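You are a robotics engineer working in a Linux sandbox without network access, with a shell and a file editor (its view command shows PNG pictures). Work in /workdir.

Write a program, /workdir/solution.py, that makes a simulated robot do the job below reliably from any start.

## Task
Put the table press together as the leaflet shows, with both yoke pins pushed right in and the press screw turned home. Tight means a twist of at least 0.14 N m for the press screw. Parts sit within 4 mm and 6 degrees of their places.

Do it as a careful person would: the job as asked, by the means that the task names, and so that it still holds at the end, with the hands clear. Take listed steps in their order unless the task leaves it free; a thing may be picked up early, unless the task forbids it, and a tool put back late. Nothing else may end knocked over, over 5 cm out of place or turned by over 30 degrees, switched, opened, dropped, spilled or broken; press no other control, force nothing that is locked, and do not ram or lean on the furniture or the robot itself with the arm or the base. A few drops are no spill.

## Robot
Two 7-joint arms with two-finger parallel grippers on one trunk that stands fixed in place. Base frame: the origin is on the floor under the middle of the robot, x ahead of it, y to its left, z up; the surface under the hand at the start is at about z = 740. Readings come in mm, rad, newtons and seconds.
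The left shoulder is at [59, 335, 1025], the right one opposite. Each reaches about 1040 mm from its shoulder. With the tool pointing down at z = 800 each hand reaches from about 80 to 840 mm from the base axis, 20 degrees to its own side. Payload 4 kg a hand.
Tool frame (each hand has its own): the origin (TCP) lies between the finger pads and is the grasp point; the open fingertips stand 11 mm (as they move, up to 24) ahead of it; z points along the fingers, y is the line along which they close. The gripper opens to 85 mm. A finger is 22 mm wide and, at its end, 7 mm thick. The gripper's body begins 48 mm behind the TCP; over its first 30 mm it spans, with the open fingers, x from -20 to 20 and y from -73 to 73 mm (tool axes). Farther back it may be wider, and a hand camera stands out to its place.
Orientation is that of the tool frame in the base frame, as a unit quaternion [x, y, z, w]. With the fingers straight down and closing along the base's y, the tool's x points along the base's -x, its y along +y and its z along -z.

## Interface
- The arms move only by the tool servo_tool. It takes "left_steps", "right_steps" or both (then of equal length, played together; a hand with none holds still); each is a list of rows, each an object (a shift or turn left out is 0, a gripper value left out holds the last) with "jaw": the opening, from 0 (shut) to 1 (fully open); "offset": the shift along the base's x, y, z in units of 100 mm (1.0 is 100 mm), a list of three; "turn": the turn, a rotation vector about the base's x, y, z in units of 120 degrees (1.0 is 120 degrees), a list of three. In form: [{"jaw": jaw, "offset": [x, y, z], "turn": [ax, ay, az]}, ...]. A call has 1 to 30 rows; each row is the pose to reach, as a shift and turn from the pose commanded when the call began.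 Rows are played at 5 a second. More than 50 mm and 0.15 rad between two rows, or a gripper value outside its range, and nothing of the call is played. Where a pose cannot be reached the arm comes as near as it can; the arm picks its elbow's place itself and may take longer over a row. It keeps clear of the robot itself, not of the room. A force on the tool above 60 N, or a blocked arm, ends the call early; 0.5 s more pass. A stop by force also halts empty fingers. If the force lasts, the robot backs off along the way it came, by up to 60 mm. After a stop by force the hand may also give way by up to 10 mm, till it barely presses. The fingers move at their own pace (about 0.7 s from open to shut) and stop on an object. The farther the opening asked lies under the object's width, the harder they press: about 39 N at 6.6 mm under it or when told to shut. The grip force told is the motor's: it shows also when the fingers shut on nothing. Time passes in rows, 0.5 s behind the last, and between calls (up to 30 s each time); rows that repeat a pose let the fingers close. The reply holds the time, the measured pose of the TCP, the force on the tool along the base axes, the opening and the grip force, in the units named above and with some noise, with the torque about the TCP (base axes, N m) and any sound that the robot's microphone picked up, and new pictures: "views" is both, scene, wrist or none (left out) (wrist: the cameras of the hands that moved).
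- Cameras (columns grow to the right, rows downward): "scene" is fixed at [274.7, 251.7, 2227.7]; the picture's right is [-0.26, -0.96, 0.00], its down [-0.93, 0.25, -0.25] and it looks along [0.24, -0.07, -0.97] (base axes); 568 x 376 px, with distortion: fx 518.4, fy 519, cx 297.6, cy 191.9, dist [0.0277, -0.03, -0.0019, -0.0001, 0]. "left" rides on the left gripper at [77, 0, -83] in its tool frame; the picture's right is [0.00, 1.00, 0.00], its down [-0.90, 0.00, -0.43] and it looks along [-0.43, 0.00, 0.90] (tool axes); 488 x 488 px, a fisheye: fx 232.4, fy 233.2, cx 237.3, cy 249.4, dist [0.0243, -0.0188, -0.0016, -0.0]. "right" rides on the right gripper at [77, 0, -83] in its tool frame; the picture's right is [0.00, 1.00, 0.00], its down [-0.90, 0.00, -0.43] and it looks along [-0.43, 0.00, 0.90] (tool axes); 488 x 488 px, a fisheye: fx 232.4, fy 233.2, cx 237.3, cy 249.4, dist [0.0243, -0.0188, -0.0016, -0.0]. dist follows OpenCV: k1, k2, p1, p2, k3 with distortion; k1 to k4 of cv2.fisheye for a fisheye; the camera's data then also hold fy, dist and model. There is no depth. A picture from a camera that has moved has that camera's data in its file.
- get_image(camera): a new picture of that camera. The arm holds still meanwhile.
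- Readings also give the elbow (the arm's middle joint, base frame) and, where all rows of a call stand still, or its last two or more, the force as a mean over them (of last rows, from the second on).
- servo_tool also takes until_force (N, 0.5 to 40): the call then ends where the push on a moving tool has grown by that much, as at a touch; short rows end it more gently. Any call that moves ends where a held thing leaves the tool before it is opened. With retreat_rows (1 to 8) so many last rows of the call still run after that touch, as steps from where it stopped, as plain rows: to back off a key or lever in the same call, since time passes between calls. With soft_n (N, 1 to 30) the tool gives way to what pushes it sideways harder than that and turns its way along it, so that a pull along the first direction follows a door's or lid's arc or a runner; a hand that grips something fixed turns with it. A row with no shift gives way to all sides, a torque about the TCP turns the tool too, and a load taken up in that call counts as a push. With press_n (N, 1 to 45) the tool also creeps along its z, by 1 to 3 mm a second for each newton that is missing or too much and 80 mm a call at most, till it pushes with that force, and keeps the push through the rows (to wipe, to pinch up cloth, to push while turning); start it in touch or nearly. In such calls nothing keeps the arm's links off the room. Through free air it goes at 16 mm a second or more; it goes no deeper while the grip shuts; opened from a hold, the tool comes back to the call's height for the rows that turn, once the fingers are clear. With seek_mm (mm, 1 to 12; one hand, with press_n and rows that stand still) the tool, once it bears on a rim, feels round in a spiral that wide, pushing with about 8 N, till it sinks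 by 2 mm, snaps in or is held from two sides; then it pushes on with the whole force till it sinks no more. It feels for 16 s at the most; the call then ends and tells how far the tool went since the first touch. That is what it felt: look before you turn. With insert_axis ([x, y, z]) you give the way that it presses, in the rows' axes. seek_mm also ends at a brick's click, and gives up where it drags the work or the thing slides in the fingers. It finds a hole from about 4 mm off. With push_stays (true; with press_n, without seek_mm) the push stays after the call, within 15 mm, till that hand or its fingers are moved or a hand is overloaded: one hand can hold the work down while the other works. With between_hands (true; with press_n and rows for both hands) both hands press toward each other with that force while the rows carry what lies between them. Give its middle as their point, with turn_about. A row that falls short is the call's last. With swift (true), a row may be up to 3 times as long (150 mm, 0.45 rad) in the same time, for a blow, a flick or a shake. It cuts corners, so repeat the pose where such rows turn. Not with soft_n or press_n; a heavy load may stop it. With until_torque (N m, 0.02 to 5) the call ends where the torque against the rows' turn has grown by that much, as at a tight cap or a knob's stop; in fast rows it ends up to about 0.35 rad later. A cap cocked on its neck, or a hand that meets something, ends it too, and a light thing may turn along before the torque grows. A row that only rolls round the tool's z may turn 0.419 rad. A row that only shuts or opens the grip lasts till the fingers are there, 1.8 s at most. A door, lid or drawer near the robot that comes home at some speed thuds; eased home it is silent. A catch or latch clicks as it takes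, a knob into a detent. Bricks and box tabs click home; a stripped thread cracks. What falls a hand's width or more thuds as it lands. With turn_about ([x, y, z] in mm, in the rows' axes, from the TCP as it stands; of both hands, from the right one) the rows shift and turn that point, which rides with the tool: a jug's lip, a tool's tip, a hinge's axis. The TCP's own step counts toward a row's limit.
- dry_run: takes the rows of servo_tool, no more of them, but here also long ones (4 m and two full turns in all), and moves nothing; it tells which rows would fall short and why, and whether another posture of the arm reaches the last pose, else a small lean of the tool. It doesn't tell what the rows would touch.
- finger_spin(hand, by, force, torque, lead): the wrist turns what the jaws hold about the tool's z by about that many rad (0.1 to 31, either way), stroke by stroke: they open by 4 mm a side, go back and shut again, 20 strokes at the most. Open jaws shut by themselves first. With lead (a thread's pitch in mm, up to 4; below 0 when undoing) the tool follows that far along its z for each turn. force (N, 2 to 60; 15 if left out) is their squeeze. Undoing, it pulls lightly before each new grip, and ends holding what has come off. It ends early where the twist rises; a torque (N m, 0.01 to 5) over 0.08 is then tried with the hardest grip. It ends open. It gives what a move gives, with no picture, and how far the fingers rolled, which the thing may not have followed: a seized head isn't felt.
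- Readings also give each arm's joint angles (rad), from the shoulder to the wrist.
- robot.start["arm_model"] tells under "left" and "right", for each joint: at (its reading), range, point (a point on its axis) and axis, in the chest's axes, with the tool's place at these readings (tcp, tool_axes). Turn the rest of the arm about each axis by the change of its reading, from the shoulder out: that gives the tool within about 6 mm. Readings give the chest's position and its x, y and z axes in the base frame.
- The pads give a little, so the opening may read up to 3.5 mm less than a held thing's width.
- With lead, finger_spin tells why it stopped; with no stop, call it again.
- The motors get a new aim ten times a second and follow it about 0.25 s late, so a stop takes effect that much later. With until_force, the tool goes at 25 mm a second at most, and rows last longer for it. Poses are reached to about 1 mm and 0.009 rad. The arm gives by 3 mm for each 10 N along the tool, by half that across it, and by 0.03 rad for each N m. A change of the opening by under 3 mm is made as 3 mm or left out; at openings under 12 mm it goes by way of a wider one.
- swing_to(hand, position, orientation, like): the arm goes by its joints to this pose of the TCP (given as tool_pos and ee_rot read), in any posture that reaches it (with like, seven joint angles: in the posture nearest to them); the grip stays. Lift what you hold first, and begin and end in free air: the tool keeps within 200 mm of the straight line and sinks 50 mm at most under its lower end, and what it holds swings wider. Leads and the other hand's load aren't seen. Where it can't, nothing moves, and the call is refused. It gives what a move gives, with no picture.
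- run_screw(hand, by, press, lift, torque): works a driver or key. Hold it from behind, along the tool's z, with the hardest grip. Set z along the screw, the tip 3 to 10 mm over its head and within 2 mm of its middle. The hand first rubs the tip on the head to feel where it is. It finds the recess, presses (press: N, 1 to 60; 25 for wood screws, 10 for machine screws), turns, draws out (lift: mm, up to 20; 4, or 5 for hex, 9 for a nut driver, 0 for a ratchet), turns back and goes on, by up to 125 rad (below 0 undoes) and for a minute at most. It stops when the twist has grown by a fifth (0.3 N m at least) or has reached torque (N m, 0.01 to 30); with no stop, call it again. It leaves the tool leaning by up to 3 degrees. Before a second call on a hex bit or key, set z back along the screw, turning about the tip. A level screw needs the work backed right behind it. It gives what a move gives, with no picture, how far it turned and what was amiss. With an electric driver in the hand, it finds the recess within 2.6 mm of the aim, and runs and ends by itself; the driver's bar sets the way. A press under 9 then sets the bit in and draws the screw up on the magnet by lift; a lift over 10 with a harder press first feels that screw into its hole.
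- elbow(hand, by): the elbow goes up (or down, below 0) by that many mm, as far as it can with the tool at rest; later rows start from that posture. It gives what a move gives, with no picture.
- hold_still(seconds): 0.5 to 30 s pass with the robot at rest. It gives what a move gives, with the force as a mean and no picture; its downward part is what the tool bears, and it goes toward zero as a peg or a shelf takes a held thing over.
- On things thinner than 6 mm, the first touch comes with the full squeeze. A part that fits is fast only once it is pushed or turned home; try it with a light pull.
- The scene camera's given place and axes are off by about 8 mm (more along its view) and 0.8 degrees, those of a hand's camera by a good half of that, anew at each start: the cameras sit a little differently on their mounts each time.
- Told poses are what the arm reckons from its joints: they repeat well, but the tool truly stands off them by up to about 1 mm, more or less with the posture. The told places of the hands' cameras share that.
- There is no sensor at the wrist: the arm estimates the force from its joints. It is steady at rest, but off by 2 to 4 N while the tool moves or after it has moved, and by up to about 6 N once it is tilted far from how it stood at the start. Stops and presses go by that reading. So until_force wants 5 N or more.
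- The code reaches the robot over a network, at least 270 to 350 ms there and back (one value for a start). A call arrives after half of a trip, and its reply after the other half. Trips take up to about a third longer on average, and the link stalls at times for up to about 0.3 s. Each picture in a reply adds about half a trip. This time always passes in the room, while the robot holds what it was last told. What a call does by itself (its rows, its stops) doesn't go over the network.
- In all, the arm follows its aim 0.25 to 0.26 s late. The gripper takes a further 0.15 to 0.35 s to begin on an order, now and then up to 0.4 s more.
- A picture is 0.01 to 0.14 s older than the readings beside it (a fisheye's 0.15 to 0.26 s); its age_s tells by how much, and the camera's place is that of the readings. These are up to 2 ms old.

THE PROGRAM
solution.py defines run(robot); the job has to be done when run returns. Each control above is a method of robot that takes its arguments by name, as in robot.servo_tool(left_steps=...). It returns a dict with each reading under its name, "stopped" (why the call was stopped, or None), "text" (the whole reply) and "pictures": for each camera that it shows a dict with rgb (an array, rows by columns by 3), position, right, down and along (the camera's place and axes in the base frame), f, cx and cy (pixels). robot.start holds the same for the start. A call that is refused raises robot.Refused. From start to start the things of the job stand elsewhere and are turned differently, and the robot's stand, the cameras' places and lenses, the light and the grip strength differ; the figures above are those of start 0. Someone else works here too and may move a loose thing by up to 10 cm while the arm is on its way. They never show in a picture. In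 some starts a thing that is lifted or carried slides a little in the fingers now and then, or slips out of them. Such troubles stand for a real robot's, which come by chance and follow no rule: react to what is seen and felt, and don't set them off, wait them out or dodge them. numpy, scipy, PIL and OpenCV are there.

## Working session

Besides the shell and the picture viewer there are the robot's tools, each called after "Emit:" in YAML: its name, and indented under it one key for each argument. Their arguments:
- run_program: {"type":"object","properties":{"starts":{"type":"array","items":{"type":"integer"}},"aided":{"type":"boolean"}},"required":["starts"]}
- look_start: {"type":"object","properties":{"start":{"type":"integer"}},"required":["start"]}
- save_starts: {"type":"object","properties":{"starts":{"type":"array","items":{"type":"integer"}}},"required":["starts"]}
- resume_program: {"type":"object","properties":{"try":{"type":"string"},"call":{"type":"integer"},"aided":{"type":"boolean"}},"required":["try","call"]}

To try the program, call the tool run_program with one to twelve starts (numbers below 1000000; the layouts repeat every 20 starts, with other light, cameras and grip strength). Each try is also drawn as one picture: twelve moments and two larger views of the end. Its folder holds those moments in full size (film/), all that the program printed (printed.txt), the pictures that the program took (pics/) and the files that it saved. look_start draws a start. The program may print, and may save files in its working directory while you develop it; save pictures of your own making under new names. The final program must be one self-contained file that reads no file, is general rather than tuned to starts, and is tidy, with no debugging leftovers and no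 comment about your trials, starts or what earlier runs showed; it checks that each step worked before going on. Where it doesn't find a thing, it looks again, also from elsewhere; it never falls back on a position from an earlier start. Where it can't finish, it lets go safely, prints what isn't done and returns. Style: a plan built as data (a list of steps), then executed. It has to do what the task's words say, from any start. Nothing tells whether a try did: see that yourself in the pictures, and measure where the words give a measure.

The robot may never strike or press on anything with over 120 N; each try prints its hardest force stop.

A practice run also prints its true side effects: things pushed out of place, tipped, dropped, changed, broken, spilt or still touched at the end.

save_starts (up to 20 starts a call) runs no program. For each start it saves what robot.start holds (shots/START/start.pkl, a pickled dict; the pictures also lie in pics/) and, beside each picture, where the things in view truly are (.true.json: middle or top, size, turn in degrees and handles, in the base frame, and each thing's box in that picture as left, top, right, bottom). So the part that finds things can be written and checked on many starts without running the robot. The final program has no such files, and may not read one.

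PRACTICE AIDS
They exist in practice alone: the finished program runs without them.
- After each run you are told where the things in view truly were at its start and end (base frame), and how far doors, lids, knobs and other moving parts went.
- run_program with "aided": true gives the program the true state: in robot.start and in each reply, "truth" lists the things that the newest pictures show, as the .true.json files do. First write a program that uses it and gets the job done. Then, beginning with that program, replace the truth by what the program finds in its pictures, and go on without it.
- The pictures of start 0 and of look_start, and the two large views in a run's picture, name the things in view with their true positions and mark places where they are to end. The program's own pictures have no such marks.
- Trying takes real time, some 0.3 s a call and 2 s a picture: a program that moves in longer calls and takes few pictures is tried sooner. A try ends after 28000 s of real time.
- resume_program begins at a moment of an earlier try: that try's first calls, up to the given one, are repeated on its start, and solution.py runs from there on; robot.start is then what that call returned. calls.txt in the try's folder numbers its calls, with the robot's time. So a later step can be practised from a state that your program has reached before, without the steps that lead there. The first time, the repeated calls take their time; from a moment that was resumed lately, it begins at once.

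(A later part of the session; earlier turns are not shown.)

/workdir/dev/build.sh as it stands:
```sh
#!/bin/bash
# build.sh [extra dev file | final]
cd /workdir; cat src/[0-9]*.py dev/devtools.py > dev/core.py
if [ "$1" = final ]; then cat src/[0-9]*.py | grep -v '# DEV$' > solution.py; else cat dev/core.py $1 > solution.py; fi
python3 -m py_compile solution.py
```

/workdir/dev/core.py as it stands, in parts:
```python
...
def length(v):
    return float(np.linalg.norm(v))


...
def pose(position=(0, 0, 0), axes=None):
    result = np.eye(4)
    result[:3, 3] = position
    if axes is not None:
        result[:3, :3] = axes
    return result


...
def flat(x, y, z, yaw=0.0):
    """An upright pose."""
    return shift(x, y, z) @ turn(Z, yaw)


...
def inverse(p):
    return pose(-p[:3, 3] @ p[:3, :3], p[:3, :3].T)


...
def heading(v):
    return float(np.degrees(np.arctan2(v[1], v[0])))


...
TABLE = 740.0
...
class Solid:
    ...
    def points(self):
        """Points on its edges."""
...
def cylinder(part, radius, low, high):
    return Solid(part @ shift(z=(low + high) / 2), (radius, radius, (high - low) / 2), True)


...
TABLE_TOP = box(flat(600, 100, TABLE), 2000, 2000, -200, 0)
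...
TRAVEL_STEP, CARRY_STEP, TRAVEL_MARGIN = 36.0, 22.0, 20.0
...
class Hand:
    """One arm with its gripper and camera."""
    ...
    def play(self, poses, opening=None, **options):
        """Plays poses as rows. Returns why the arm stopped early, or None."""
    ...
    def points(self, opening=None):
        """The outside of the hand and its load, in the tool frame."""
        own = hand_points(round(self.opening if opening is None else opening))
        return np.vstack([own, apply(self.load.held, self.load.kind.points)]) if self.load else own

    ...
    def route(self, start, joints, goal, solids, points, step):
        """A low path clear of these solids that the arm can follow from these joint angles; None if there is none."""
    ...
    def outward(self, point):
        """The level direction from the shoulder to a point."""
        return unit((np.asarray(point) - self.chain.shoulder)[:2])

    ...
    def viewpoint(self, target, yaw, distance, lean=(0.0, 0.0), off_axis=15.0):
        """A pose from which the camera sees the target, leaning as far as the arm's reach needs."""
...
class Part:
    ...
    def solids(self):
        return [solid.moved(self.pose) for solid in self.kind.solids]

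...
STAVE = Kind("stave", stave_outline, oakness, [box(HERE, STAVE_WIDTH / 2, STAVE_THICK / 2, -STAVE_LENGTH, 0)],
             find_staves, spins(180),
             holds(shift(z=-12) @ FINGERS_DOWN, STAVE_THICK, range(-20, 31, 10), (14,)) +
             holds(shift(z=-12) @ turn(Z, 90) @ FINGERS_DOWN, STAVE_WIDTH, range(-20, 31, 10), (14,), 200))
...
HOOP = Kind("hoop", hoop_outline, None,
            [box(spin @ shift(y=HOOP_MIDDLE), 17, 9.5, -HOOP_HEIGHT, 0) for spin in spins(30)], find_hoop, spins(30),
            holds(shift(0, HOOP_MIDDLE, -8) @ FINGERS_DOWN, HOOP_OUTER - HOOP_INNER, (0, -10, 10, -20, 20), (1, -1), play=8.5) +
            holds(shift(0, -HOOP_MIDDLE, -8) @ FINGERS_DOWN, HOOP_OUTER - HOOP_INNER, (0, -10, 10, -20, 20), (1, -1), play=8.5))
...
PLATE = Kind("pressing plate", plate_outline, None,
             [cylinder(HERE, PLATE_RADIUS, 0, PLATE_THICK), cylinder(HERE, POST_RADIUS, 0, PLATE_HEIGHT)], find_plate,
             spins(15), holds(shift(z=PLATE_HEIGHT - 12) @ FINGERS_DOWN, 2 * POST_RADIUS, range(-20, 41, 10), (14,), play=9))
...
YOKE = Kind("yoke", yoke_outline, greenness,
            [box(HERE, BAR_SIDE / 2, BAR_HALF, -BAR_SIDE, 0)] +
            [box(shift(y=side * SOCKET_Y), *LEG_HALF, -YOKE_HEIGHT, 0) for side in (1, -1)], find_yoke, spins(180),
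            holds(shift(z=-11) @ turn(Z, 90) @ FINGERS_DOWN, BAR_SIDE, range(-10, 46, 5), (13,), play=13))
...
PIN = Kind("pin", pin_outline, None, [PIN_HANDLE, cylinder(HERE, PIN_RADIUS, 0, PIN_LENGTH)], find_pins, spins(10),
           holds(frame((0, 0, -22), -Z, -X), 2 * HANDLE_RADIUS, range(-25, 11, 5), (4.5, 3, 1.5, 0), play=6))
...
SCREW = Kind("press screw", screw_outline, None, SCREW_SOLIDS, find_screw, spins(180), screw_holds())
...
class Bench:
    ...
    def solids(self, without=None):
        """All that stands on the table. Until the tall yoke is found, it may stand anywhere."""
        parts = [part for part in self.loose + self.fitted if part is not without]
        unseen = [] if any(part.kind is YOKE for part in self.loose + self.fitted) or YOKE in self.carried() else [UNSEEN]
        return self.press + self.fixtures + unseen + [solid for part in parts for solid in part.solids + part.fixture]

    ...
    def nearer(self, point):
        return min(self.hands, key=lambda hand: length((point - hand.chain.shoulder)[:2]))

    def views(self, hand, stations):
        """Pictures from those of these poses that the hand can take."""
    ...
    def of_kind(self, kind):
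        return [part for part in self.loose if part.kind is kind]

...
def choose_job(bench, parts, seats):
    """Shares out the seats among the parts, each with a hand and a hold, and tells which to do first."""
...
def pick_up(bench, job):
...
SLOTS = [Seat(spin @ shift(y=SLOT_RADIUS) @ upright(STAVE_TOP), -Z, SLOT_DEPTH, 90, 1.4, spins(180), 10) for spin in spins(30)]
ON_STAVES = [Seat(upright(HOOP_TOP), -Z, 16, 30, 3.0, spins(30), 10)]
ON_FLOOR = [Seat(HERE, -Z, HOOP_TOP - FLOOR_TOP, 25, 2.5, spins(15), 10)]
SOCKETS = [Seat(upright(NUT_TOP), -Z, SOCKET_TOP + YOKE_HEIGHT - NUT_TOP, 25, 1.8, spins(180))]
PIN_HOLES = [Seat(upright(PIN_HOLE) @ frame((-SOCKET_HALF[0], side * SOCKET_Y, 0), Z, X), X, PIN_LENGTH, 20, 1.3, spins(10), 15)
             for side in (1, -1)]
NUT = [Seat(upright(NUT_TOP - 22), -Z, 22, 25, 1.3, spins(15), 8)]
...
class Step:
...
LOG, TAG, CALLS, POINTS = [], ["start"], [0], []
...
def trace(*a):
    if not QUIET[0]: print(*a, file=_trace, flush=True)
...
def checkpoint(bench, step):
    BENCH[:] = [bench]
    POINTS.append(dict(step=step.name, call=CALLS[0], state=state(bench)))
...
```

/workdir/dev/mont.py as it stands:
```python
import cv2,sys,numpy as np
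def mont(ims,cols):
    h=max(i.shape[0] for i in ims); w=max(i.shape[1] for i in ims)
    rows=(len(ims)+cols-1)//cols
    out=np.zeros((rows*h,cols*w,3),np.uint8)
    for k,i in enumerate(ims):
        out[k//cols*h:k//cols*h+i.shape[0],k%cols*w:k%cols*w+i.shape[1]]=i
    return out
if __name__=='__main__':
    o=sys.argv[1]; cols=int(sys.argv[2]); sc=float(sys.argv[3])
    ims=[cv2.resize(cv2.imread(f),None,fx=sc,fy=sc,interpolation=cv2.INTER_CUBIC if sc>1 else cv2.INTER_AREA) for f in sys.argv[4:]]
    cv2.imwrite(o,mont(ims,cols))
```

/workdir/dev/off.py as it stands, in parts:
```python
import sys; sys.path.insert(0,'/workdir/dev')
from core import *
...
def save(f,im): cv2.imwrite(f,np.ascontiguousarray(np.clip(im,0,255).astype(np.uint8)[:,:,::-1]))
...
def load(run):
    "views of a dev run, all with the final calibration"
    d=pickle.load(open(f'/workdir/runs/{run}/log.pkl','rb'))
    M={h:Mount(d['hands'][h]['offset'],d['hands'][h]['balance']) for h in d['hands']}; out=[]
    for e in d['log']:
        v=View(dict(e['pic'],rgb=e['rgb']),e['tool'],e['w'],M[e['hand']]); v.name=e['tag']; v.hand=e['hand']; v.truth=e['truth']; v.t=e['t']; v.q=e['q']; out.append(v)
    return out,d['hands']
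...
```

```bash
cd /workdir && cat > /tmp/drops.py <<'E'

SKIP = ("stave", "hoop", "plate", "yoke", "pin", "screw")
TRUTH = [None]
_read = Hand.read
def _read2(self, reply):
    if reply.get("truth"): TRUTH[0] = reply["truth"]
    return _read(self, reply)
Hand.read = _read2
def EXTRA(bench):
    rng = np.random.default_rng(int(bench.base[0, 3] * 100))
    for n, (kind, seats) in enumerate([(STAVE, SLOTS), (PIN, PIN_HOLES), (STAVE, SLOTS), (PLATE, ON_FLOOR), (PIN, PIN_HOLES), (HOOP, ON_STAVES), (STAVE, SLOTS), (SCREW, NUT), (YOKE, SOCKETS)]):
        try:
            parts = bench.of_kind(kind)
            if not parts: continue
            job = choose_job(bench, [parts[rng.integers(len(parts))]], [seats[rng.integers(len(seats))]])
            if job is None: trace("NOJOB", kind.name); continue
            pick_up(bench, job)
            hand = job.hand
            path = hand.route(hand.pose, hand.joints, job.hover @ inverse(hand.load.held), bench.solids() + [TABLE_TOP], hand.points(), CARRY_STEP)
            k = int(rng.uniform(0.05, 0.7) * len(path))
            hand.play(path[:k])
            hand.load = None
            at = hand.at.copy()
            hand.play(path[k:k + 4], job.hold.opening + 10)
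            trace("DROP", kind.name, k, len(path), at)
            checkpoint(bench, Step(f"drop {n} {kind.name}", None)); POINTS[-1]["at"] = hand.at.copy()
            point = np.array([*hand.at[:2], TABLE]); h = bench.nearer(point); ahead = heading(h.outward(point))
            TAG[0] = f"drop {n} {kind.name}"
            for yaw in (45, 125, 205, 285):
                if bench.views(h, [h.viewpoint(point, ahead + h.side * yaw, 300, off_axis=18)]):
                    LOG[-1]["truth"]["things"] = TRUTH[0]
            for v in LOG[-4:]:
                T = v["truth"].get("things") or []
                for t in (T["things"] if isinstance(T, dict) else T):
                    if kind.name.split()[-1] == t["name"].split()[-1] and not any(length(p.middle - t["centre"]) < 15 for p in bench.loose if p.kind is kind):
                        lo, hi = t["foot_top_z"]; r = max(t["size"]) / 2
                        if not any(length(s.pose[:2, 3] - t["centre"][:2]) < 3 for s in bench.fixtures):
                            bench.fixtures.append(cylinder(flat(*t["centre"][:2], 0), r * 0.7, lo, hi)); trace("   LIES", t)
        except (Failed, bench.robot.Refused) as e:
            trace("TROUBLE", kind.name, e)
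            for h in bench.hands: h.load = None
E
dev/build.sh /tmp/drops.py && echo ok
```

```text
ok
```

Emit:
run_program:
  starts: [20,21,22,23,25,26,28,29,31,33,35,38]
  aided: true

```text
start 20: the program ran to its end; ended at 480 s after 179 calls; force stops 0; side effects: none; picture: runs/021_start20/film.png
truly, at the start (base frame, mm): oak stave middle [552.0, 328.0, 796.0], turned -82.0 degrees; oak stave middle [593.0, 334.0, 796.0], turned -82.0 degrees; oak stave middle [635.0, 340.0, 796.0], turned -82.0 degrees; oak stave middle [677.0, 345.0, 796.0], turned -82.0 degrees; oak stave middle [718.0, 351.0, 796.0], turned -82.0 degrees; oak stave middle [760.0, 357.0, 796.0], turned -82.0 degrees; oak stave middle [462.0, -99.0, 796.0], turned -94.0 degrees; oak stave middle [504.0, -102.0, 796.0], turned -94.0 degrees; oak stave middle [546.0, -105.0, 796.0], turned -94.0 degrees; oak stave middle [587.0, -107.0, 796.0], turned -94.0 degrees; oak stave middle [629.0, -110.0, 796.0], turned -94.0 degrees; oak stave middle [671.0, -113.0, 796.0], turned -94.0 degrees; yoke pin middle [556.0, -182.0, 758.0], turned -95.0 degrees; yoke pin middle [551.0, -226.0, 758.0], turned -95.0 degrees; top hoop middle [532.0, 543.0, 749.0], turned 179.0 degrees; pressing plate middle [740.0, 600.0, 787.0], turned 110.0 degrees
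truly, at the end (base frame, mm): oak stave middle [552.0, 328.0, 796.0], turned -82.0 degrees; oak stave middle [593.0, 334.0, 796.0], turned -82.0 degrees; oak stave middle [635.0, 340.0, 796.0], turned -82.0 degrees; oak stave middle [677.0, 345.0, 796.0], turned -82.0 degrees; oak stave middle [718.0, 351.0, 796.0], turned -82.0 degrees; oak stave middle [760.0, 357.0, 796.0], turned -82.0 degrees; oak stave middle [662.0, 55.0, 750.0], turned -30.0 degrees; oak stave middle [503.0, -101.0, 796.0], turned -95.0 degrees; oak stave middle [545.0, -104.0, 796.0], turned -94.0 degrees; oak stave middle [661.0, 6.0, 754.0], turned 153.0 degrees; oak stave middle [629.0, -111.0, 796.0], turned -95.0 degrees; oak stave middle [695.0, -34.0, 745.0], turned -175.0 degrees; yoke pin middle [555.0, -183.0, 758.0], turned -94.0 degrees; yoke pin middle [559.0, -144.0, 748.0], turned -94.0 degrees; top hoop middle [531.0, 516.0, 749.0], turned 176.0 degrees; pressing plate middle [708.0, 513.0, 787.0], turned 68.0 degrees
the press is assembled

start 21: the program ran to its end; ended at 520 s after 195 calls; force stops 0; side effects: none; picture: runs/021_start21/film.png
truly, at the start (base frame, mm): oak stave middle [463.0, 405.0, 796.0], turned -111.0 degrees; oak stave middle [502.0, 390.0, 796.0], turned -111.0 degrees; oak stave middle [542.0, 375.0, 796.0], turned -111.0 degrees; oak stave middle [581.0, 360.0, 796.0], turned -111.0 degrees; oak stave middle [620.0, 345.0, 796.0], turned -111.0 degrees; oak stave middle [659.0, 330.0, 796.0], turned -111.0 degrees; oak stave middle [464.0, -59.0, 796.0], turned -67.0 degrees; oak stave middle [502.0, -43.0, 796.0], turned -67.0 degrees; oak stave middle [541.0, -26.0, 796.0], turned -67.0 degrees; oak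 stave middle [580.0, -10.0, 796.0], turned -67.0 degrees; oak stave middle [618.0, 7.0, 796.0], turned -67.0 degrees; oak stave middle [657.0, 23.0, 796.0], turned -67.0 degrees; yoke pin middle [423.0, -137.0, 758.0], turned -89.0 degrees; yoke pin middle [424.0, -181.0, 758.0], turned -89.0 degrees; top hoop middle [443.0, 612.0, 749.0], turned 31.0 degrees; pressing plate middle [643.0, 535.0, 787.0], turned -113.0 degrees
truly, at the end (base frame, mm): oak stave middle [473.0, 435.0, 796.0], turned -118.0 degrees; oak stave middle [510.0, 415.0, 796.0], turned -118.0 degrees; oak stave middle [547.0, 401.0, 797.0], turned -118.0 degrees; oak stave middle [585.0, 376.0, 796.0], turned -118.0 degrees; oak stave middle [619.0, 358.0, 796.0], turned -118.0 degrees; oak stave middle [629.0, 295.0, 769.0], turned 62.0 degrees; oak stave middle [466.0, -61.0, 796.0], turned -66.0 degrees; oak stave middle [504.0, -44.0, 796.0], turned -66.0 degrees; oak stave middle [543.0, -27.0, 796.0], turned -67.0 degrees; oak stave middle [648.0, -30.0, 764.0], turned 57.0 degrees; oak stave middle [611.0, 58.0, 762.0], turned -155.0 degrees; oak stave middle [658.0, 24.0, 796.0], turned -66.0 degrees; yoke pin middle [349.0, 173.0, 748.0], turned 163.0 degrees; yoke pin middle [378.0, 115.0, 748.0], turned 166.0 degrees; top hoop middle [448.0, 558.0, 749.0], turned 23.0 degrees; pressing plate middle [513.0, 328.0, 809.0], turned -105.0 degrees
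the press is assembled

start 22: the program ran to its end; ended at 536 s after 201 calls; force stops 0; side effects: none; picture: runs/021_start22/film.png
truly, at the start (base frame, mm): oak stave middle [405.0, 286.0, 796.0], turned -104.0 degrees; oak stave middle [446.0, 276.0, 796.0], turned -104.0 degrees; oak stave middle [487.0, 266.0, 796.0], turned -104.0 degrees; oak stave middle [528.0, 256.0, 796.0], turned -104.0 degrees; oak stave middle [568.0, 246.0, 796.0], turned -104.0 degrees; oak stave middle [609.0, 237.0, 796.0], turned -104.0 degrees; oak stave middle [371.0, -157.0, 796.0], turned -82.0 degrees; oak stave middle [413.0, -152.0, 796.0], turned -82.0 degrees; oak stave middle [454.0, -146.0, 796.0], turned -82.0 degrees; oak stave middle [496.0, -140.0, 796.0], turned -82.0 degrees; oak stave middle [538.0, -134.0, 796.0], turned -82.0 degrees; oak stave middle [579.0, -129.0, 796.0], turned -82.0 degrees; yoke pin middle [401.0, -228.0, 758.0], turned -90.0 degrees; yoke pin middle [401.0, -272.0, 758.0], turned -90.0 degrees; top hoop middle [385.0, 472.0, 749.0], turned -102.0 degrees; pressing plate middle [612.0, 472.0, 787.0], turned 132.0 degrees
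truly, at the end (base frame, mm): oak stave middle [405.0, 286.0, 796.0], turned -104.0 degrees; oak stave middle [446.0, 276.0, 796.0], turned -104.0 degrees; oak stave middle [569.0, 134.0, 745.0], turned -95.0 degrees; oak stave middle [528.0, 256.0, 796.0], turned -104.0 degrees; oak stave middle [568.0, 247.0, 796.0], turned -104.0 degrees; oak stave middle [613.0, 236.0, 796.0], turned -104.0 degrees; oak stave middle [345.0, -117.0, 745.0], turned -68.0 degrees; oak stave middle [415.0, -162.0, 796.0], turned -86.0 degrees; oak stave middle [553.0, -24.0, 753.0], turned -85.0 degrees; oak stave middle [499.0, -156.0, 796.0], turned -86.0 degrees; oak stave middle [540.0, -153.0, 796.0], turned -86.0 degrees; oak stave middle [582.0, -150.0, 796.0], turned -86.0 degrees; yoke pin middle [350.0, -145.0, 772.0], turned -112.0 degrees; yoke pin middle [388.0, -185.0, 772.0], turned -90.0 degrees; top hoop middle [405.0, 402.0, 749.0], turned -123.0 degrees; pressing plate middle [581.0, 387.0, 787.0], turned 116.0 degrees
the press is assembled

start 23: the program ran to its end; ended at 533 s after 196 calls; force stops 0; side effects: none; picture: runs/021_start23/film.png
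truly, at the start (base frame, mm): oak stave middle [540.0, 389.0, 796.0], turned -99.0 degrees; oak stave middle [582.0, 382.0, 796.0], turned -99.0 degrees; oak stave middle [623.0, 376.0, 796.0], turned -99.0 degrees; oak stave middle [665.0, 369.0, 796.0], turned -99.0 degrees; oak stave middle [706.0, 362.0, 796.0], turned -99.0 degrees; oak stave middle [748.0, 356.0, 796.0], turned -99.0 degrees; oak stave middle [479.0, 0.0, 796.0], turned -101.0 degrees; oak stave middle [520.0, -8.0, 796.0], turned -101.0 degrees; oak stave middle [561.0, -16.0, 796.0], turned -101.0 degrees; oak stave middle [603.0, -24.0, 796.0], turned -101.0 degrees; oak stave middle [644.0, -32.0, 796.0], turned -101.0 degrees; oak stave middle [685.0, -40.0, 796.0], turned -101.0 degrees; yoke pin middle [540.0, -126.0, 758.0], turned -87.0 degrees; yoke pin middle [542.0, -170.0, 758.0], turned -87.0 degrees; top hoop middle [562.0, 551.0, 749.0], turned -60.0 degrees; pressing plate middle [762.0, 649.0, 787.0], turned 22.0 degrees
truly, at the end (base frame, mm): oak stave middle [544.0, 388.0, 796.0], turned -99.0 degrees; oak stave middle [582.0, 382.0, 796.0], turned -99.0 degrees; oak stave middle [619.0, 375.0, 796.0], turned -99.0 degrees; oak stave middle [665.0, 369.0, 796.0], turned -99.0 degrees; oak stave middle [706.0, 362.0, 796.0], turned -99.0 degrees; oak stave middle [748.0, 356.0, 796.0], turned -99.0 degrees; oak stave middle [449.0, 92.0, 745.0], turned -135.0 degrees; oak stave middle [523.0, 3.0, 796.0], turned -105.0 degrees; oak stave middle [560.0, -6.0, 796.0], turned -105.0 degrees; oak stave middle [573.0, 233.0, 812.0], turned 6.0 degrees; oak stave middle [644.0, -29.0, 796.0], turned -105.0 degrees; oak stave middle [684.0, -40.0, 796.0], turned -105.0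 degrees; yoke pin middle [574.0, -58.0, 748.0], turned -97.0 degrees; yoke pin middle [631.0, -217.0, 748.0], turned -82.0 degrees; top hoop middle [584.0, 401.0, 805.0], turned -79.0 degrees; pressing plate middle [711.0, 536.0, 787.0], turned -26.0 degrees
the press is assembled

start 25: the program ran to its end; ended at 502 s after 187 calls; force stops 0; side effects: none; picture: runs/021_start25/film.png
truly, at the start (base frame, mm): oak stave middle [369.0, 266.0, 796.0], turned -88.0 degrees; oak stave middle [411.0, 267.0, 796.0], turned -88.0 degrees; oak stave middle [453.0, 269.0, 796.0], turned -88.0 degrees; oak stave middle [495.0, 271.0, 796.0], turned -88.0 degrees; oak stave middle [537.0, 273.0, 796.0], turned -88.0 degrees; oak stave middle [579.0, 274.0, 796.0], turned -88.0 degrees; oak stave middle [417.0, -141.0, 796.0], turned -95.0 degrees; oak stave middle [459.0, -145.0, 796.0], turned -95.0 degrees; oak stave middle [501.0, -148.0, 796.0], turned -95.0 degrees; oak stave middle [543.0, -152.0, 796.0], turned -95.0 degrees; oak stave middle [585.0, -155.0, 796.0], turned -95.0 degrees; oak stave middle [626.0, -159.0, 796.0], turned -95.0 degrees; yoke pin middle [400.0, -238.0, 758.0], turned -99.0 degrees; yoke pin middle [393.0, -281.0, 758.0], turned -99.0 degrees; top hoop middle [552.0, 440.0, 749.0], turned 160.0 degrees; pressing plate middle [626.0, 77.0, 787.0], turned 104.0 degrees
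truly, at the end (base frame, mm): oak stave middle [369.0, 266.0, 796.0], turned -88.0 degrees; oak stave middle [411.0, 267.0, 796.0], turned -88.0 degrees; oak stave middle [449.0, 269.0, 796.0], turned -88.0 degrees; oak stave middle [495.0, 271.0, 796.0], turned -88.0 degrees; oak stave middle [558.0, 191.0, 745.0], turned -174.0 degrees; oak stave middle [525.0, 327.0, 780.0], turned 54.0 degrees; oak stave middle [415.0, -140.0, 796.0], turned -96.0 degrees; oak stave middle [462.0, -145.0, 796.0], turned -96.0 degrees; oak stave middle [501.0, -149.0, 796.0], turned -96.0 degrees; oak stave middle [542.0, -153.0, 796.0], turned -96.0 degrees; oak stave middle [584.0, -157.0, 796.0], turned -96.0 degrees; oak stave middle [626.0, -162.0, 796.0], turned -96.0 degrees; yoke pin middle [354.0, -6.0, 748.0], turned 82.0 degrees; yoke pin middle [378.0, -160.0, 761.0], turned 99.0 degrees; top hoop middle [539.0, 279.0, 765.0], turned 131.0 degrees; pressing plate middle [642.0, 76.0, 787.0], turned 104.0 degrees
the press is assembled

start 26: the program ran to its end; ended at 482 s after 176 calls; force stops 0; side effects: press yoke is still touched; picture: runs/021_start26/film.png
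truly, at the start (base frame, mm): oak stave middle [413.0, 464.0, 796.0], turned -100.0 degrees; oak stave middle [455.0, 457.0, 796.0], turned -100.0 degrees; oak stave middle [496.0, 450.0, 796.0], turned -100.0 degrees; oak stave middle [538.0, 442.0, 796.0], turned -100.0 degrees; oak stave middle [579.0, 435.0, 796.0], turned -100.0 degrees; oak stave middle [620.0, 427.0, 796.0], turned -100.0 degrees; oak stave middle [423.0, 3.0, 796.0], turned -87.0 degrees; oak stave middle [465.0, 5.0, 796.0], turned -87.0 degrees; oak stave middle [507.0, 7.0, 796.0], turned -87.0 degrees; oak stave middle [549.0, 9.0, 796.0], turned -87.0 degrees; oak stave middle [591.0, 11.0, 796.0], turned -87.0 degrees; oak stave middle [633.0, 14.0, 796.0], turned -87.0 degrees; yoke pin middle [467.0, -92.0, 758.0], turned -110.0 degrees; yoke pin middle [451.0, -133.0, 758.0], turned -110.0 degrees; top hoop middle [440.0, 671.0, 749.0], turned 130.0 degrees; pressing plate middle [662.0, 258.0, 787.0], turned 76.0 degrees
truly, at the end (base frame, mm): oak stave middle [417.0, 462.0, 797.0], turned -100.0 degrees; oak stave middle [455.0, 457.0, 796.0], turned -100.0 degrees; oak stave middle [496.0, 450.0, 796.0], turned -100.0 degrees; oak stave middle [534.0, 443.0, 796.0], turned -100.0 degrees; oak stave middle [579.0, 435.0, 796.0], turned -100.0 degrees; oak stave middle [620.0, 427.0, 796.0], turned -100.0 degrees; oak stave middle [523.0, 28.0, 777.0], turned -87.0 degrees; oak stave middle [465.0, 4.0, 796.0], turned -87.0 degrees; oak stave middle [507.0, 7.0, 796.0], turned -87.0 degrees; oak stave middle [549.0, 9.0, 796.0], turned -87.0 degrees; oak stave middle [591.0, 11.0, 796.0], turned -87.0 degrees; oak stave middle [649.0, 92.0, 745.0], turned 36.0 degrees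; yoke pin middle [475.0, -71.0, 748.0], turned 92.0 degrees; yoke pin middle [450.0, 57.0, 748.0], turned -96.0 degrees; top hoop middle [468.0, 442.0, 816.0], turned 103.0 degrees; pressing plate middle [636.0, 251.0, 787.0], turned 57.0 degrees
the press is assembled

start 28: the program ran to its end; ended at 534 s after 195 calls; force stops 0; side effects: press pin on the floor; picture: runs/021_start28/film.png
truly, at the start (base frame, mm): oak stave middle [422.0, 277.0, 796.0], turned -91.0 degrees; oak stave middle [464.0, 276.0, 796.0], turned -91.0 degrees; oak stave middle [506.0, 276.0, 796.0], turned -91.0 degrees; oak stave middle [548.0, 275.0, 796.0], turned -91.0 degrees; oak stave middle [590.0, 275.0, 796.0], turned -91.0 degrees; oak stave middle [632.0, 274.0, 796.0], turned -91.0 degrees; oak stave middle [452.0, -170.0, 796.0], turned -92.0 degrees; oak stave middle [494.0, -172.0, 796.0], turned -92.0 degrees; oak stave middle [536.0, -173.0, 796.0], turned -92.0 degrees; oak stave middle [578.0, -175.0, 796.0], turned -92.0 degrees; oak stave middle [620.0, -177.0, 796.0], turned -92.0 degrees; oak stave middle [662.0, -178.0, 796.0], turned -92.0 degrees; yoke pin middle [463.0, -259.0, 758.0], turned -112.0 degrees; yoke pin middle [447.0, -300.0, 758.0], turned -112.0 degrees; top hoop middle [442.0, 446.0, 749.0], turned 101.0 degrees; pressing plate middle [651.0, 477.0, 787.0], turned 55.0 degrees
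truly, at the end (base frame, mm): oak stave middle [422.0, 277.0, 796.0], turned -91.0 degrees; oak stave middle [421.0, 216.0, 753.0], turned 93.0 degrees; oak stave middle [506.0, 276.0, 796.0], turned -91.0 degrees; oak stave middle [547.0, 275.0, 796.0], turned -91.0 degrees; oak stave middle [497.0, 182.0, 745.0], turned -89.0 degrees; oak stave middle [631.0, 274.0, 796.0], turned -91.0 degrees; oak stave middle [448.0, -170.0, 796.0], turned -92.0 degrees; oak stave middle [494.0, -172.0, 796.0], turned -92.0 degrees; oak stave middle [536.0, -173.0, 796.0], turned -92.0 degrees; oak stave middle [578.0, -175.0, 796.0], turned -92.0 degrees; oak stave middle [620.0, -177.0, 796.0], turned -92.0 degrees; oak stave middle [612.0, -84.0, 751.0], turned -132.0 degrees; yoke pin middle [467.0, -293.0, 760.0], turned -32.0 degrees; yoke pin middle [249.0, 158.0, 8.0], turned -84.0 degrees; top hoop middle [437.0, 405.0, 749.0], turned 95.0 degrees; pressing plate middle [807.0, 148.0, 773.0], turned -31.0 degrees
the press is assembled

start 29: the program ran to its end; ended at 511 s after 195 calls; force stops 0; side effects: press pin on the floor; picture: runs/021_start29/film.png
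truly, at the start (base frame, mm): oak stave middle [372.0, 270.0, 796.0], turned -78.0 degrees; oak stave middle [413.0, 279.0, 796.0], turned -78.0 degrees; oak stave middle [454.0, 288.0, 796.0], turned -78.0 degrees; oak stave middle [495.0, 297.0, 796.0], turned -78.0 degrees; oak stave middle [536.0, 306.0, 796.0], turned -78.0 degrees; oak stave middle [577.0, 315.0, 796.0], turned -78.0 degrees; oak stave middle [350.0, -127.0, 796.0], turned -88.0 degrees; oak stave middle [392.0, -125.0, 796.0], turned -88.0 degrees; oak stave middle [434.0, -123.0, 796.0], turned -88.0 degrees; oak stave middle [476.0, -122.0, 796.0], turned -88.0 degrees; oak stave middle [518.0, -120.0, 796.0], turned -88.0 degrees; oak stave middle [560.0, -118.0, 796.0], turned -88.0 degrees; yoke pin middle [366.0, -228.0, 758.0], turned -115.0 degrees; yoke pin middle [348.0, -268.0, 758.0], turned -115.0 degrees; top hoop middle [387.0, 538.0, 749.0], turned 33.0 degrees; pressing plate middle [643.0, 460.0, 787.0], turned 47.0 degrees
truly, at the end (base frame, mm): oak stave middle [371.0, 270.0, 796.0], turned -78.0 degrees; oak stave middle [412.0, 279.0, 796.0], turned -78.0 degrees; oak stave middle [453.0, 288.0, 796.0], turned -78.0 degrees; oak stave middle [494.0, 297.0, 796.0], turned -78.0 degrees; oak stave middle [535.0, 306.0, 796.0], turned -78.0 degrees; oak stave middle [553.0, 288.0, 814.0], turned -82.0 degrees; oak stave middle [349.0, -126.0, 796.0], turned -88.0 degrees; oak stave middle [391.0, -125.0, 796.0], turned -88.0 degrees; oak stave middle [433.0, -123.0, 796.0], turned -88.0 degrees; oak stave middle [475.0, -122.0, 796.0], turned -88.0 degrees; oak stave middle [515.0, -121.0, 796.0], turned -88.0 degrees; oak stave middle [585.0, -3.0, 745.0],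 turned 122.0 degrees; yoke pin middle [394.0, -178.0, 748.0], turned 64.0 degrees; top hoop middle [396.0, 470.0, 749.0], turned 26.0 degrees; pressing plate middle [606.0, 392.0, 799.0], turned 34.0 degrees; press yoke middle [416.0, -93.0, 782.0], turned 0.0 degrees
the press is assembled

start 31: the program ran to its end; ended at 522 s after 199 calls; force stops 0; side effects: press pin on the floor; picture: runs/021_start31/film.png
truly, at the start (base frame, mm): oak stave middle [392.0, 360.0, 796.0], turned -88.0 degrees; oak stave middle [434.0, 362.0, 796.0], turned -88.0 degrees; oak stave middle [476.0, 364.0, 796.0], turned -88.0 degrees; oak stave middle [518.0, 365.0, 796.0], turned -88.0 degrees; oak stave middle [560.0, 367.0, 796.0], turned -88.0 degrees; oak stave middle [602.0, 368.0, 796.0], turned -88.0 degrees; oak stave middle [375.0, -33.0, 796.0], turned -89.0 degrees; oak stave middle [417.0, -32.0, 796.0], turned -89.0 degrees; oak stave middle [459.0, -31.0, 796.0], turned -89.0 degrees; oak stave middle [501.0, -30.0, 796.0], turned -89.0 degrees; oak stave middle [543.0, -29.0, 796.0], turned -89.0 degrees; oak stave middle [585.0, -28.0, 796.0], turned -89.0 degrees; yoke pin middle [478.0, -119.0, 758.0], turned -103.0 degrees; yoke pin middle [468.0, -161.0, 758.0], turned -103.0 degrees; top hoop middle [435.0, 551.0, 749.0], turned -73.0 degrees; pressing plate middle [621.0, 537.0, 787.0], turned 158.0 degrees
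truly, at the end (base frame, mm): oak stave middle [395.0, 361.0, 796.0], turned -88.0 degrees; oak stave middle [364.0, 318.0, 745.0], turned -134.0 degrees; oak stave middle [413.0, 280.0, 753.0], turned 145.0 degrees; oak stave middle [522.0, 365.0, 796.0], turned -88.0 degrees; oak stave middle [563.0, 367.0, 796.0], turned -88.0 degrees; oak stave middle [611.0, 217.0, 753.0], turned 123.0 degrees; oak stave middle [375.0, -33.0, 796.0], turned -89.0 degrees; oak stave middle [417.0, -32.0, 796.0], turned -89.0 degrees; oak stave middle [459.0, -31.0, 796.0], turned -89.0 degrees; oak stave middle [501.0, -30.0, 796.0], turned -89.0 degrees; oak stave middle [543.0, -29.0, 796.0], turned -89.0 degrees; oak stave middle [585.0, -28.0, 796.0], turned -89.0 degrees; yoke pin middle [182.0, -213.0, 8.0], turned -90.0 degrees; yoke pin middle [487.0, -88.0, 748.0], turned -87.0 degrees; top hoop middle [438.0, 507.0, 749.0], turned -81.0 degrees; pressing plate middle [571.0, 494.0, 773.0], turned -158.0 degrees
the press is assembled

start 33: the program ran to its end; ended at 555 s after 200 calls; force stops 0; side effects: none; picture: runs/021_start33/film.png
truly, at the start (base frame, mm): oak stave middle [351.0, 382.0, 796.0], turned -94.0 degrees; oak stave middle [392.0, 379.0, 796.0], turned -94.0 degrees; oak stave middle [434.0, 376.0, 796.0], turned -94.0 degrees; oak stave middle [476.0, 373.0, 796.0], turned -94.0 degrees; oak stave middle [518.0, 369.0, 796.0], turned -94.0 degrees; oak stave middle [560.0, 366.0, 796.0], turned -94.0 degrees; oak stave middle [264.0, -16.0, 796.0], turned -90.0 degrees; oak stave middle [306.0, -16.0, 796.0], turned -90.0 degrees; oak stave middle [348.0, -16.0, 796.0], turned -90.0 degrees; oak stave middle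 [390.0, -17.0, 796.0], turned -90.0 degrees; oak stave middle [432.0, -17.0, 796.0], turned -90.0 degrees; oak stave middle [474.0, -18.0, 796.0], turned -90.0 degrees; yoke pin middle [337.0, -84.0, 758.0], turned -85.0 degrees; yoke pin middle [340.0, -128.0, 758.0], turned -85.0 degrees; top hoop middle [314.0, 600.0, 749.0], turned 1.0 degrees; pressing plate middle [476.0, 512.0, 787.0], turned 8.0 degrees
truly, at the end (base frame, mm): oak stave middle [351.0, 382.0, 796.0], turned -94.0 degrees; oak stave middle [392.0, 379.0, 796.0], turned -94.0 degrees; oak stave middle [411.0, -11.0, 769.0], turned -7.0 degrees; oak stave middle [456.0, 245.0, 789.0], turned -49.0 degrees; oak stave middle [518.0, 371.0, 796.0], turned -94.0 degrees; oak stave middle [560.0, 367.0, 796.0], turned -94.0 degrees; oak stave middle [263.0, -4.0, 796.0], turned -93.0 degrees; oak stave middle [305.0, -5.0, 797.0], turned -93.0 degrees; oak stave middle [351.0, -11.0, 796.0], turned -93.0 degrees; oak stave middle [530.0, 91.0, 753.0], turned -157.0 degrees; oak stave middle [475.0, -12.0, 797.0], turned -93.0 degrees; yoke pin middle [356.0, -118.0, 760.0], turned 46.0 degrees; yoke pin middle [383.0, -206.0, 748.0], turned -90.0 degrees; top hoop middle [323.0, 518.0, 749.0], turned 3.0 degrees; pressing plate middle [537.0, 222.0, 772.0], turned 130.0 degrees; press yoke middle [372.0, -70.0, 813.0], turned 8.0 degrees
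the press is assembled

start 35: the program ran to its end; ended at 498 s after 186 calls; force stops 0; side effects: none; picture: runs/021_start35/film.png
truly, at the start (base frame, mm): oak stave middle [422.0, 358.0, 796.0], turned -80.0 degrees; oak stave middle [464.0, 365.0, 796.0], turned -80.0 degrees; oak stave middle [505.0, 372.0, 796.0], turned -80.0 degrees; oak stave middle [546.0, 379.0, 796.0], turned -80.0 degrees; oak stave middle [588.0, 386.0, 796.0], turned -80.0 degrees; oak stave middle [629.0, 393.0, 796.0], turned -80.0 degrees; oak stave middle [419.0, -67.0, 796.0], turned -92.0 degrees; oak stave middle [461.0, -69.0, 796.0], turned -92.0 degrees; oak stave middle [503.0, -70.0, 796.0], turned -92.0 degrees; oak stave middle [545.0, -72.0, 796.0], turned -92.0 degrees; oak stave middle [587.0, -73.0, 796.0], turned -92.0 degrees; oak stave middle [629.0, -75.0, 796.0], turned -92.0 degrees; yoke pin middle [500.0, -178.0, 758.0], turned -59.0 degrees; yoke pin middle [523.0, -215.0, 758.0], turned -59.0 degrees; top hoop middle [639.0, 581.0, 749.0], turned -35.0 degrees; pressing plate middle [715.0, 115.0, 787.0], turned 157.0 degrees
truly, at the end (base frame, mm): oak stave middle [420.0, 358.0, 796.0], turned -81.0 degrees; oak stave middle [461.0, 365.0, 796.0], turned -81.0 degrees; oak stave middle [503.0, 372.0, 796.0], turned -81.0 degrees; oak stave middle [548.0, 379.0, 796.0], turned -80.0 degrees; oak stave middle [547.0, 296.0, 790.0], turned -83.0 degrees; oak stave middle [627.0, 393.0, 796.0], turned -80.0 degrees; oak stave middle [423.0, -119.0, 769.0], turned 88.0 degrees; oak stave middle [456.0, -68.0, 796.0], turned -92.0 degrees; oak stave middle [506.0, -75.0, 797.0], turned -93.0 degrees; oak stave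 middle [544.0, -72.0, 796.0], turned -92.0 degrees; oak stave middle [586.0, -73.0, 796.0], turned -92.0 degrees; oak stave middle [628.0, -75.0, 796.0], turned -92.0 degrees; yoke pin middle [415.0, 3.0, 748.0], turned 139.0 degrees; yoke pin middle [476.0, -121.0, 748.0], turned 88.0 degrees; top hoop middle [602.0, 385.0, 800.0], turned -62.0 degrees; pressing plate middle [688.0, 115.0, 787.0], turned 147.0 degrees
the press is assembled

start 38: the program ran to its end; ended at 371 s after 134 calls; force stops 0; side effects: press yoke on the floor; picture: runs/021_start38/film.png
truly, at the start (base frame, mm): oak stave middle [345.0, 395.0, 796.0], turned -99.0 degrees; oak stave middle [386.0, 389.0, 796.0], turned -99.0 degrees; oak stave middle [428.0, 382.0, 796.0], turned -99.0 degrees; oak stave middle [469.0, 375.0, 796.0], turned -99.0 degrees; oak stave middle [511.0, 369.0, 796.0], turned -99.0 degrees; oak stave middle [552.0, 362.0, 796.0], turned -99.0 degrees; oak stave middle [329.0, -66.0, 796.0], turned -91.0 degrees; oak stave middle [371.0, -67.0, 796.0], turned -91.0 degrees; oak stave middle [413.0, -68.0, 796.0], turned -91.0 degrees; oak stave middle [455.0, -69.0, 796.0], turned -91.0 degrees; oak stave middle [497.0, -70.0, 796.0], turned -91.0 degrees; oak stave middle [539.0, -71.0, 796.0], turned -91.0 degrees; yoke pin middle [415.0, -203.0, 758.0], turned -113.0 degrees; yoke pin middle [398.0, -244.0, 758.0], turned -113.0 degrees; top hoop middle [463.0, 568.0, 749.0], turned -25.0 degrees; pressing plate middle [577.0, 159.0, 787.0], turned 79.0 degrees
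truly, at the end (base frame, mm): oak stave middle [345.0, 396.0, 796.0], turned -99.0 degrees; oak stave middle [387.0, 389.0, 796.0], turned -99.0 degrees; oak stave middle [425.0, 383.0, 796.0], turned -99.0 degrees; oak stave middle [473.0, 380.0, 797.0], turned -99.0 degrees; oak stave middle [549.0, 205.0, 745.0], turned -4.0 degrees; oak stave middle [556.0, 367.0, 797.0], turned -98.0 degrees; oak stave middle [330.0, -68.0, 796.0], turned -92.0 degrees; oak stave middle [372.0, -68.0, 796.0], turned -92.0 degrees; oak stave middle [411.0, 59.0, 857.0], turned -123.0 degrees; oak stave middle [455.0, -72.0, 796.0], turned -92.0 degrees; oak stave middle [498.0, -74.0, 796.0], turned -92.0 degrees; oak stave middle [539.0, -76.0, 796.0], turned -92.0 degrees; yoke pin middle [415.0, -203.0, 758.0], turned -113.0 degrees; yoke pin middle [398.0, -244.0, 758.0], turned -113.0 degrees; top hoop middle [490.0, 316.0, 802.0], turned 59.0 degrees; pressing plate middle [583.0, 91.0, 809.0], turned 50.0 degrees
the press is assembled
```

```bash
cd /workdir && grep -h "DROP\|TROUBLE\|NOJOB" runs/021_*/trace.txt | awk '{print $1,$2,$3}' | sed 's/ [0-9]*$//' | sort | uniq -c; grep -H "TROUBLE\|NOJOB\|STOP" runs/021_*/trace.txt | cut -c1-170; cat > /tmp/a.py <<'E'
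import sys; sys.path.insert(0,'/workdir/dev')
from off import *
import collections
G=collections.defaultdict(list)
for d in sorted(glob.glob('runs/021_*')):
    r=d.split('/')[1]; vs,H=load(r)
    for n in sorted({v.name for v in vs if v.name.startswith('drop')}):
        s=[v for v in vs if v.name==n]; im=s[0].rgb[20:340,64:424].copy().astype(np.uint8)
        cv2.putText(im,r[-2:]+' '+n.split()[1],(5,20),0,.6,(255,255,0),2); G[n.split()[-1]].append(im)
for k,ims in G.items(): print(k,len(ims))
save('v/a.png',mont([cv2.resize(i,None,fx=.72,fy=.72,interpolation=cv2.INTER_AREA) for i in G['stave']],6))
save('v/b.png',mont([cv2.resize(i,None,fx=.72,fy=.72,interpolation=cv2.INTER_AREA) for i in G['yoke']+G['screw']+G['hoop']],6))
E
python3 /tmp/a.py
```

```text
     11 DROP hoop
     20 DROP pin
     11 DROP press screw
     12 DROP pressing plate
     31 DROP stave
     12 DROP yoke
      3 NOJOB pin
      2 NOJOB stave
      1 TROUBLE hoop the
      1 TROUBLE pin the
      1 TROUBLE press screw
      3 TROUBLE stave the
runs/021_start20/trace.txt:NOJOB pin
runs/021_start21/trace.txt:TROUBLE stave the fingers missed the stave: they stand 0.0 mm apart
runs/021_start23/trace.txt:TROUBLE pin the fingers missed the pin: they stand 0.0 mm apart
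runs/021_start25/trace.txt:TROUBLE stave the stave is not where it was
runs/021_start26/trace.txt:NOJOB stave
runs/021_start33/trace.txt:TROUBLE hoop the fingers missed the hoop: they stand 36.0 mm apart
runs/021_start35/trace.txt:TROUBLE stave the stave is not where it was
runs/021_start38/trace.txt:NOJOB pin
runs/021_start38/trace.txt:NOJOB pin
runs/021_start38/trace.txt:NOJOB stave
runs/021_start38/trace.txt:TROUBLE press screw the press screw is not where it was
stave 31
pin 20
plate 12
hoop 11
screw 11
yoke 12
```

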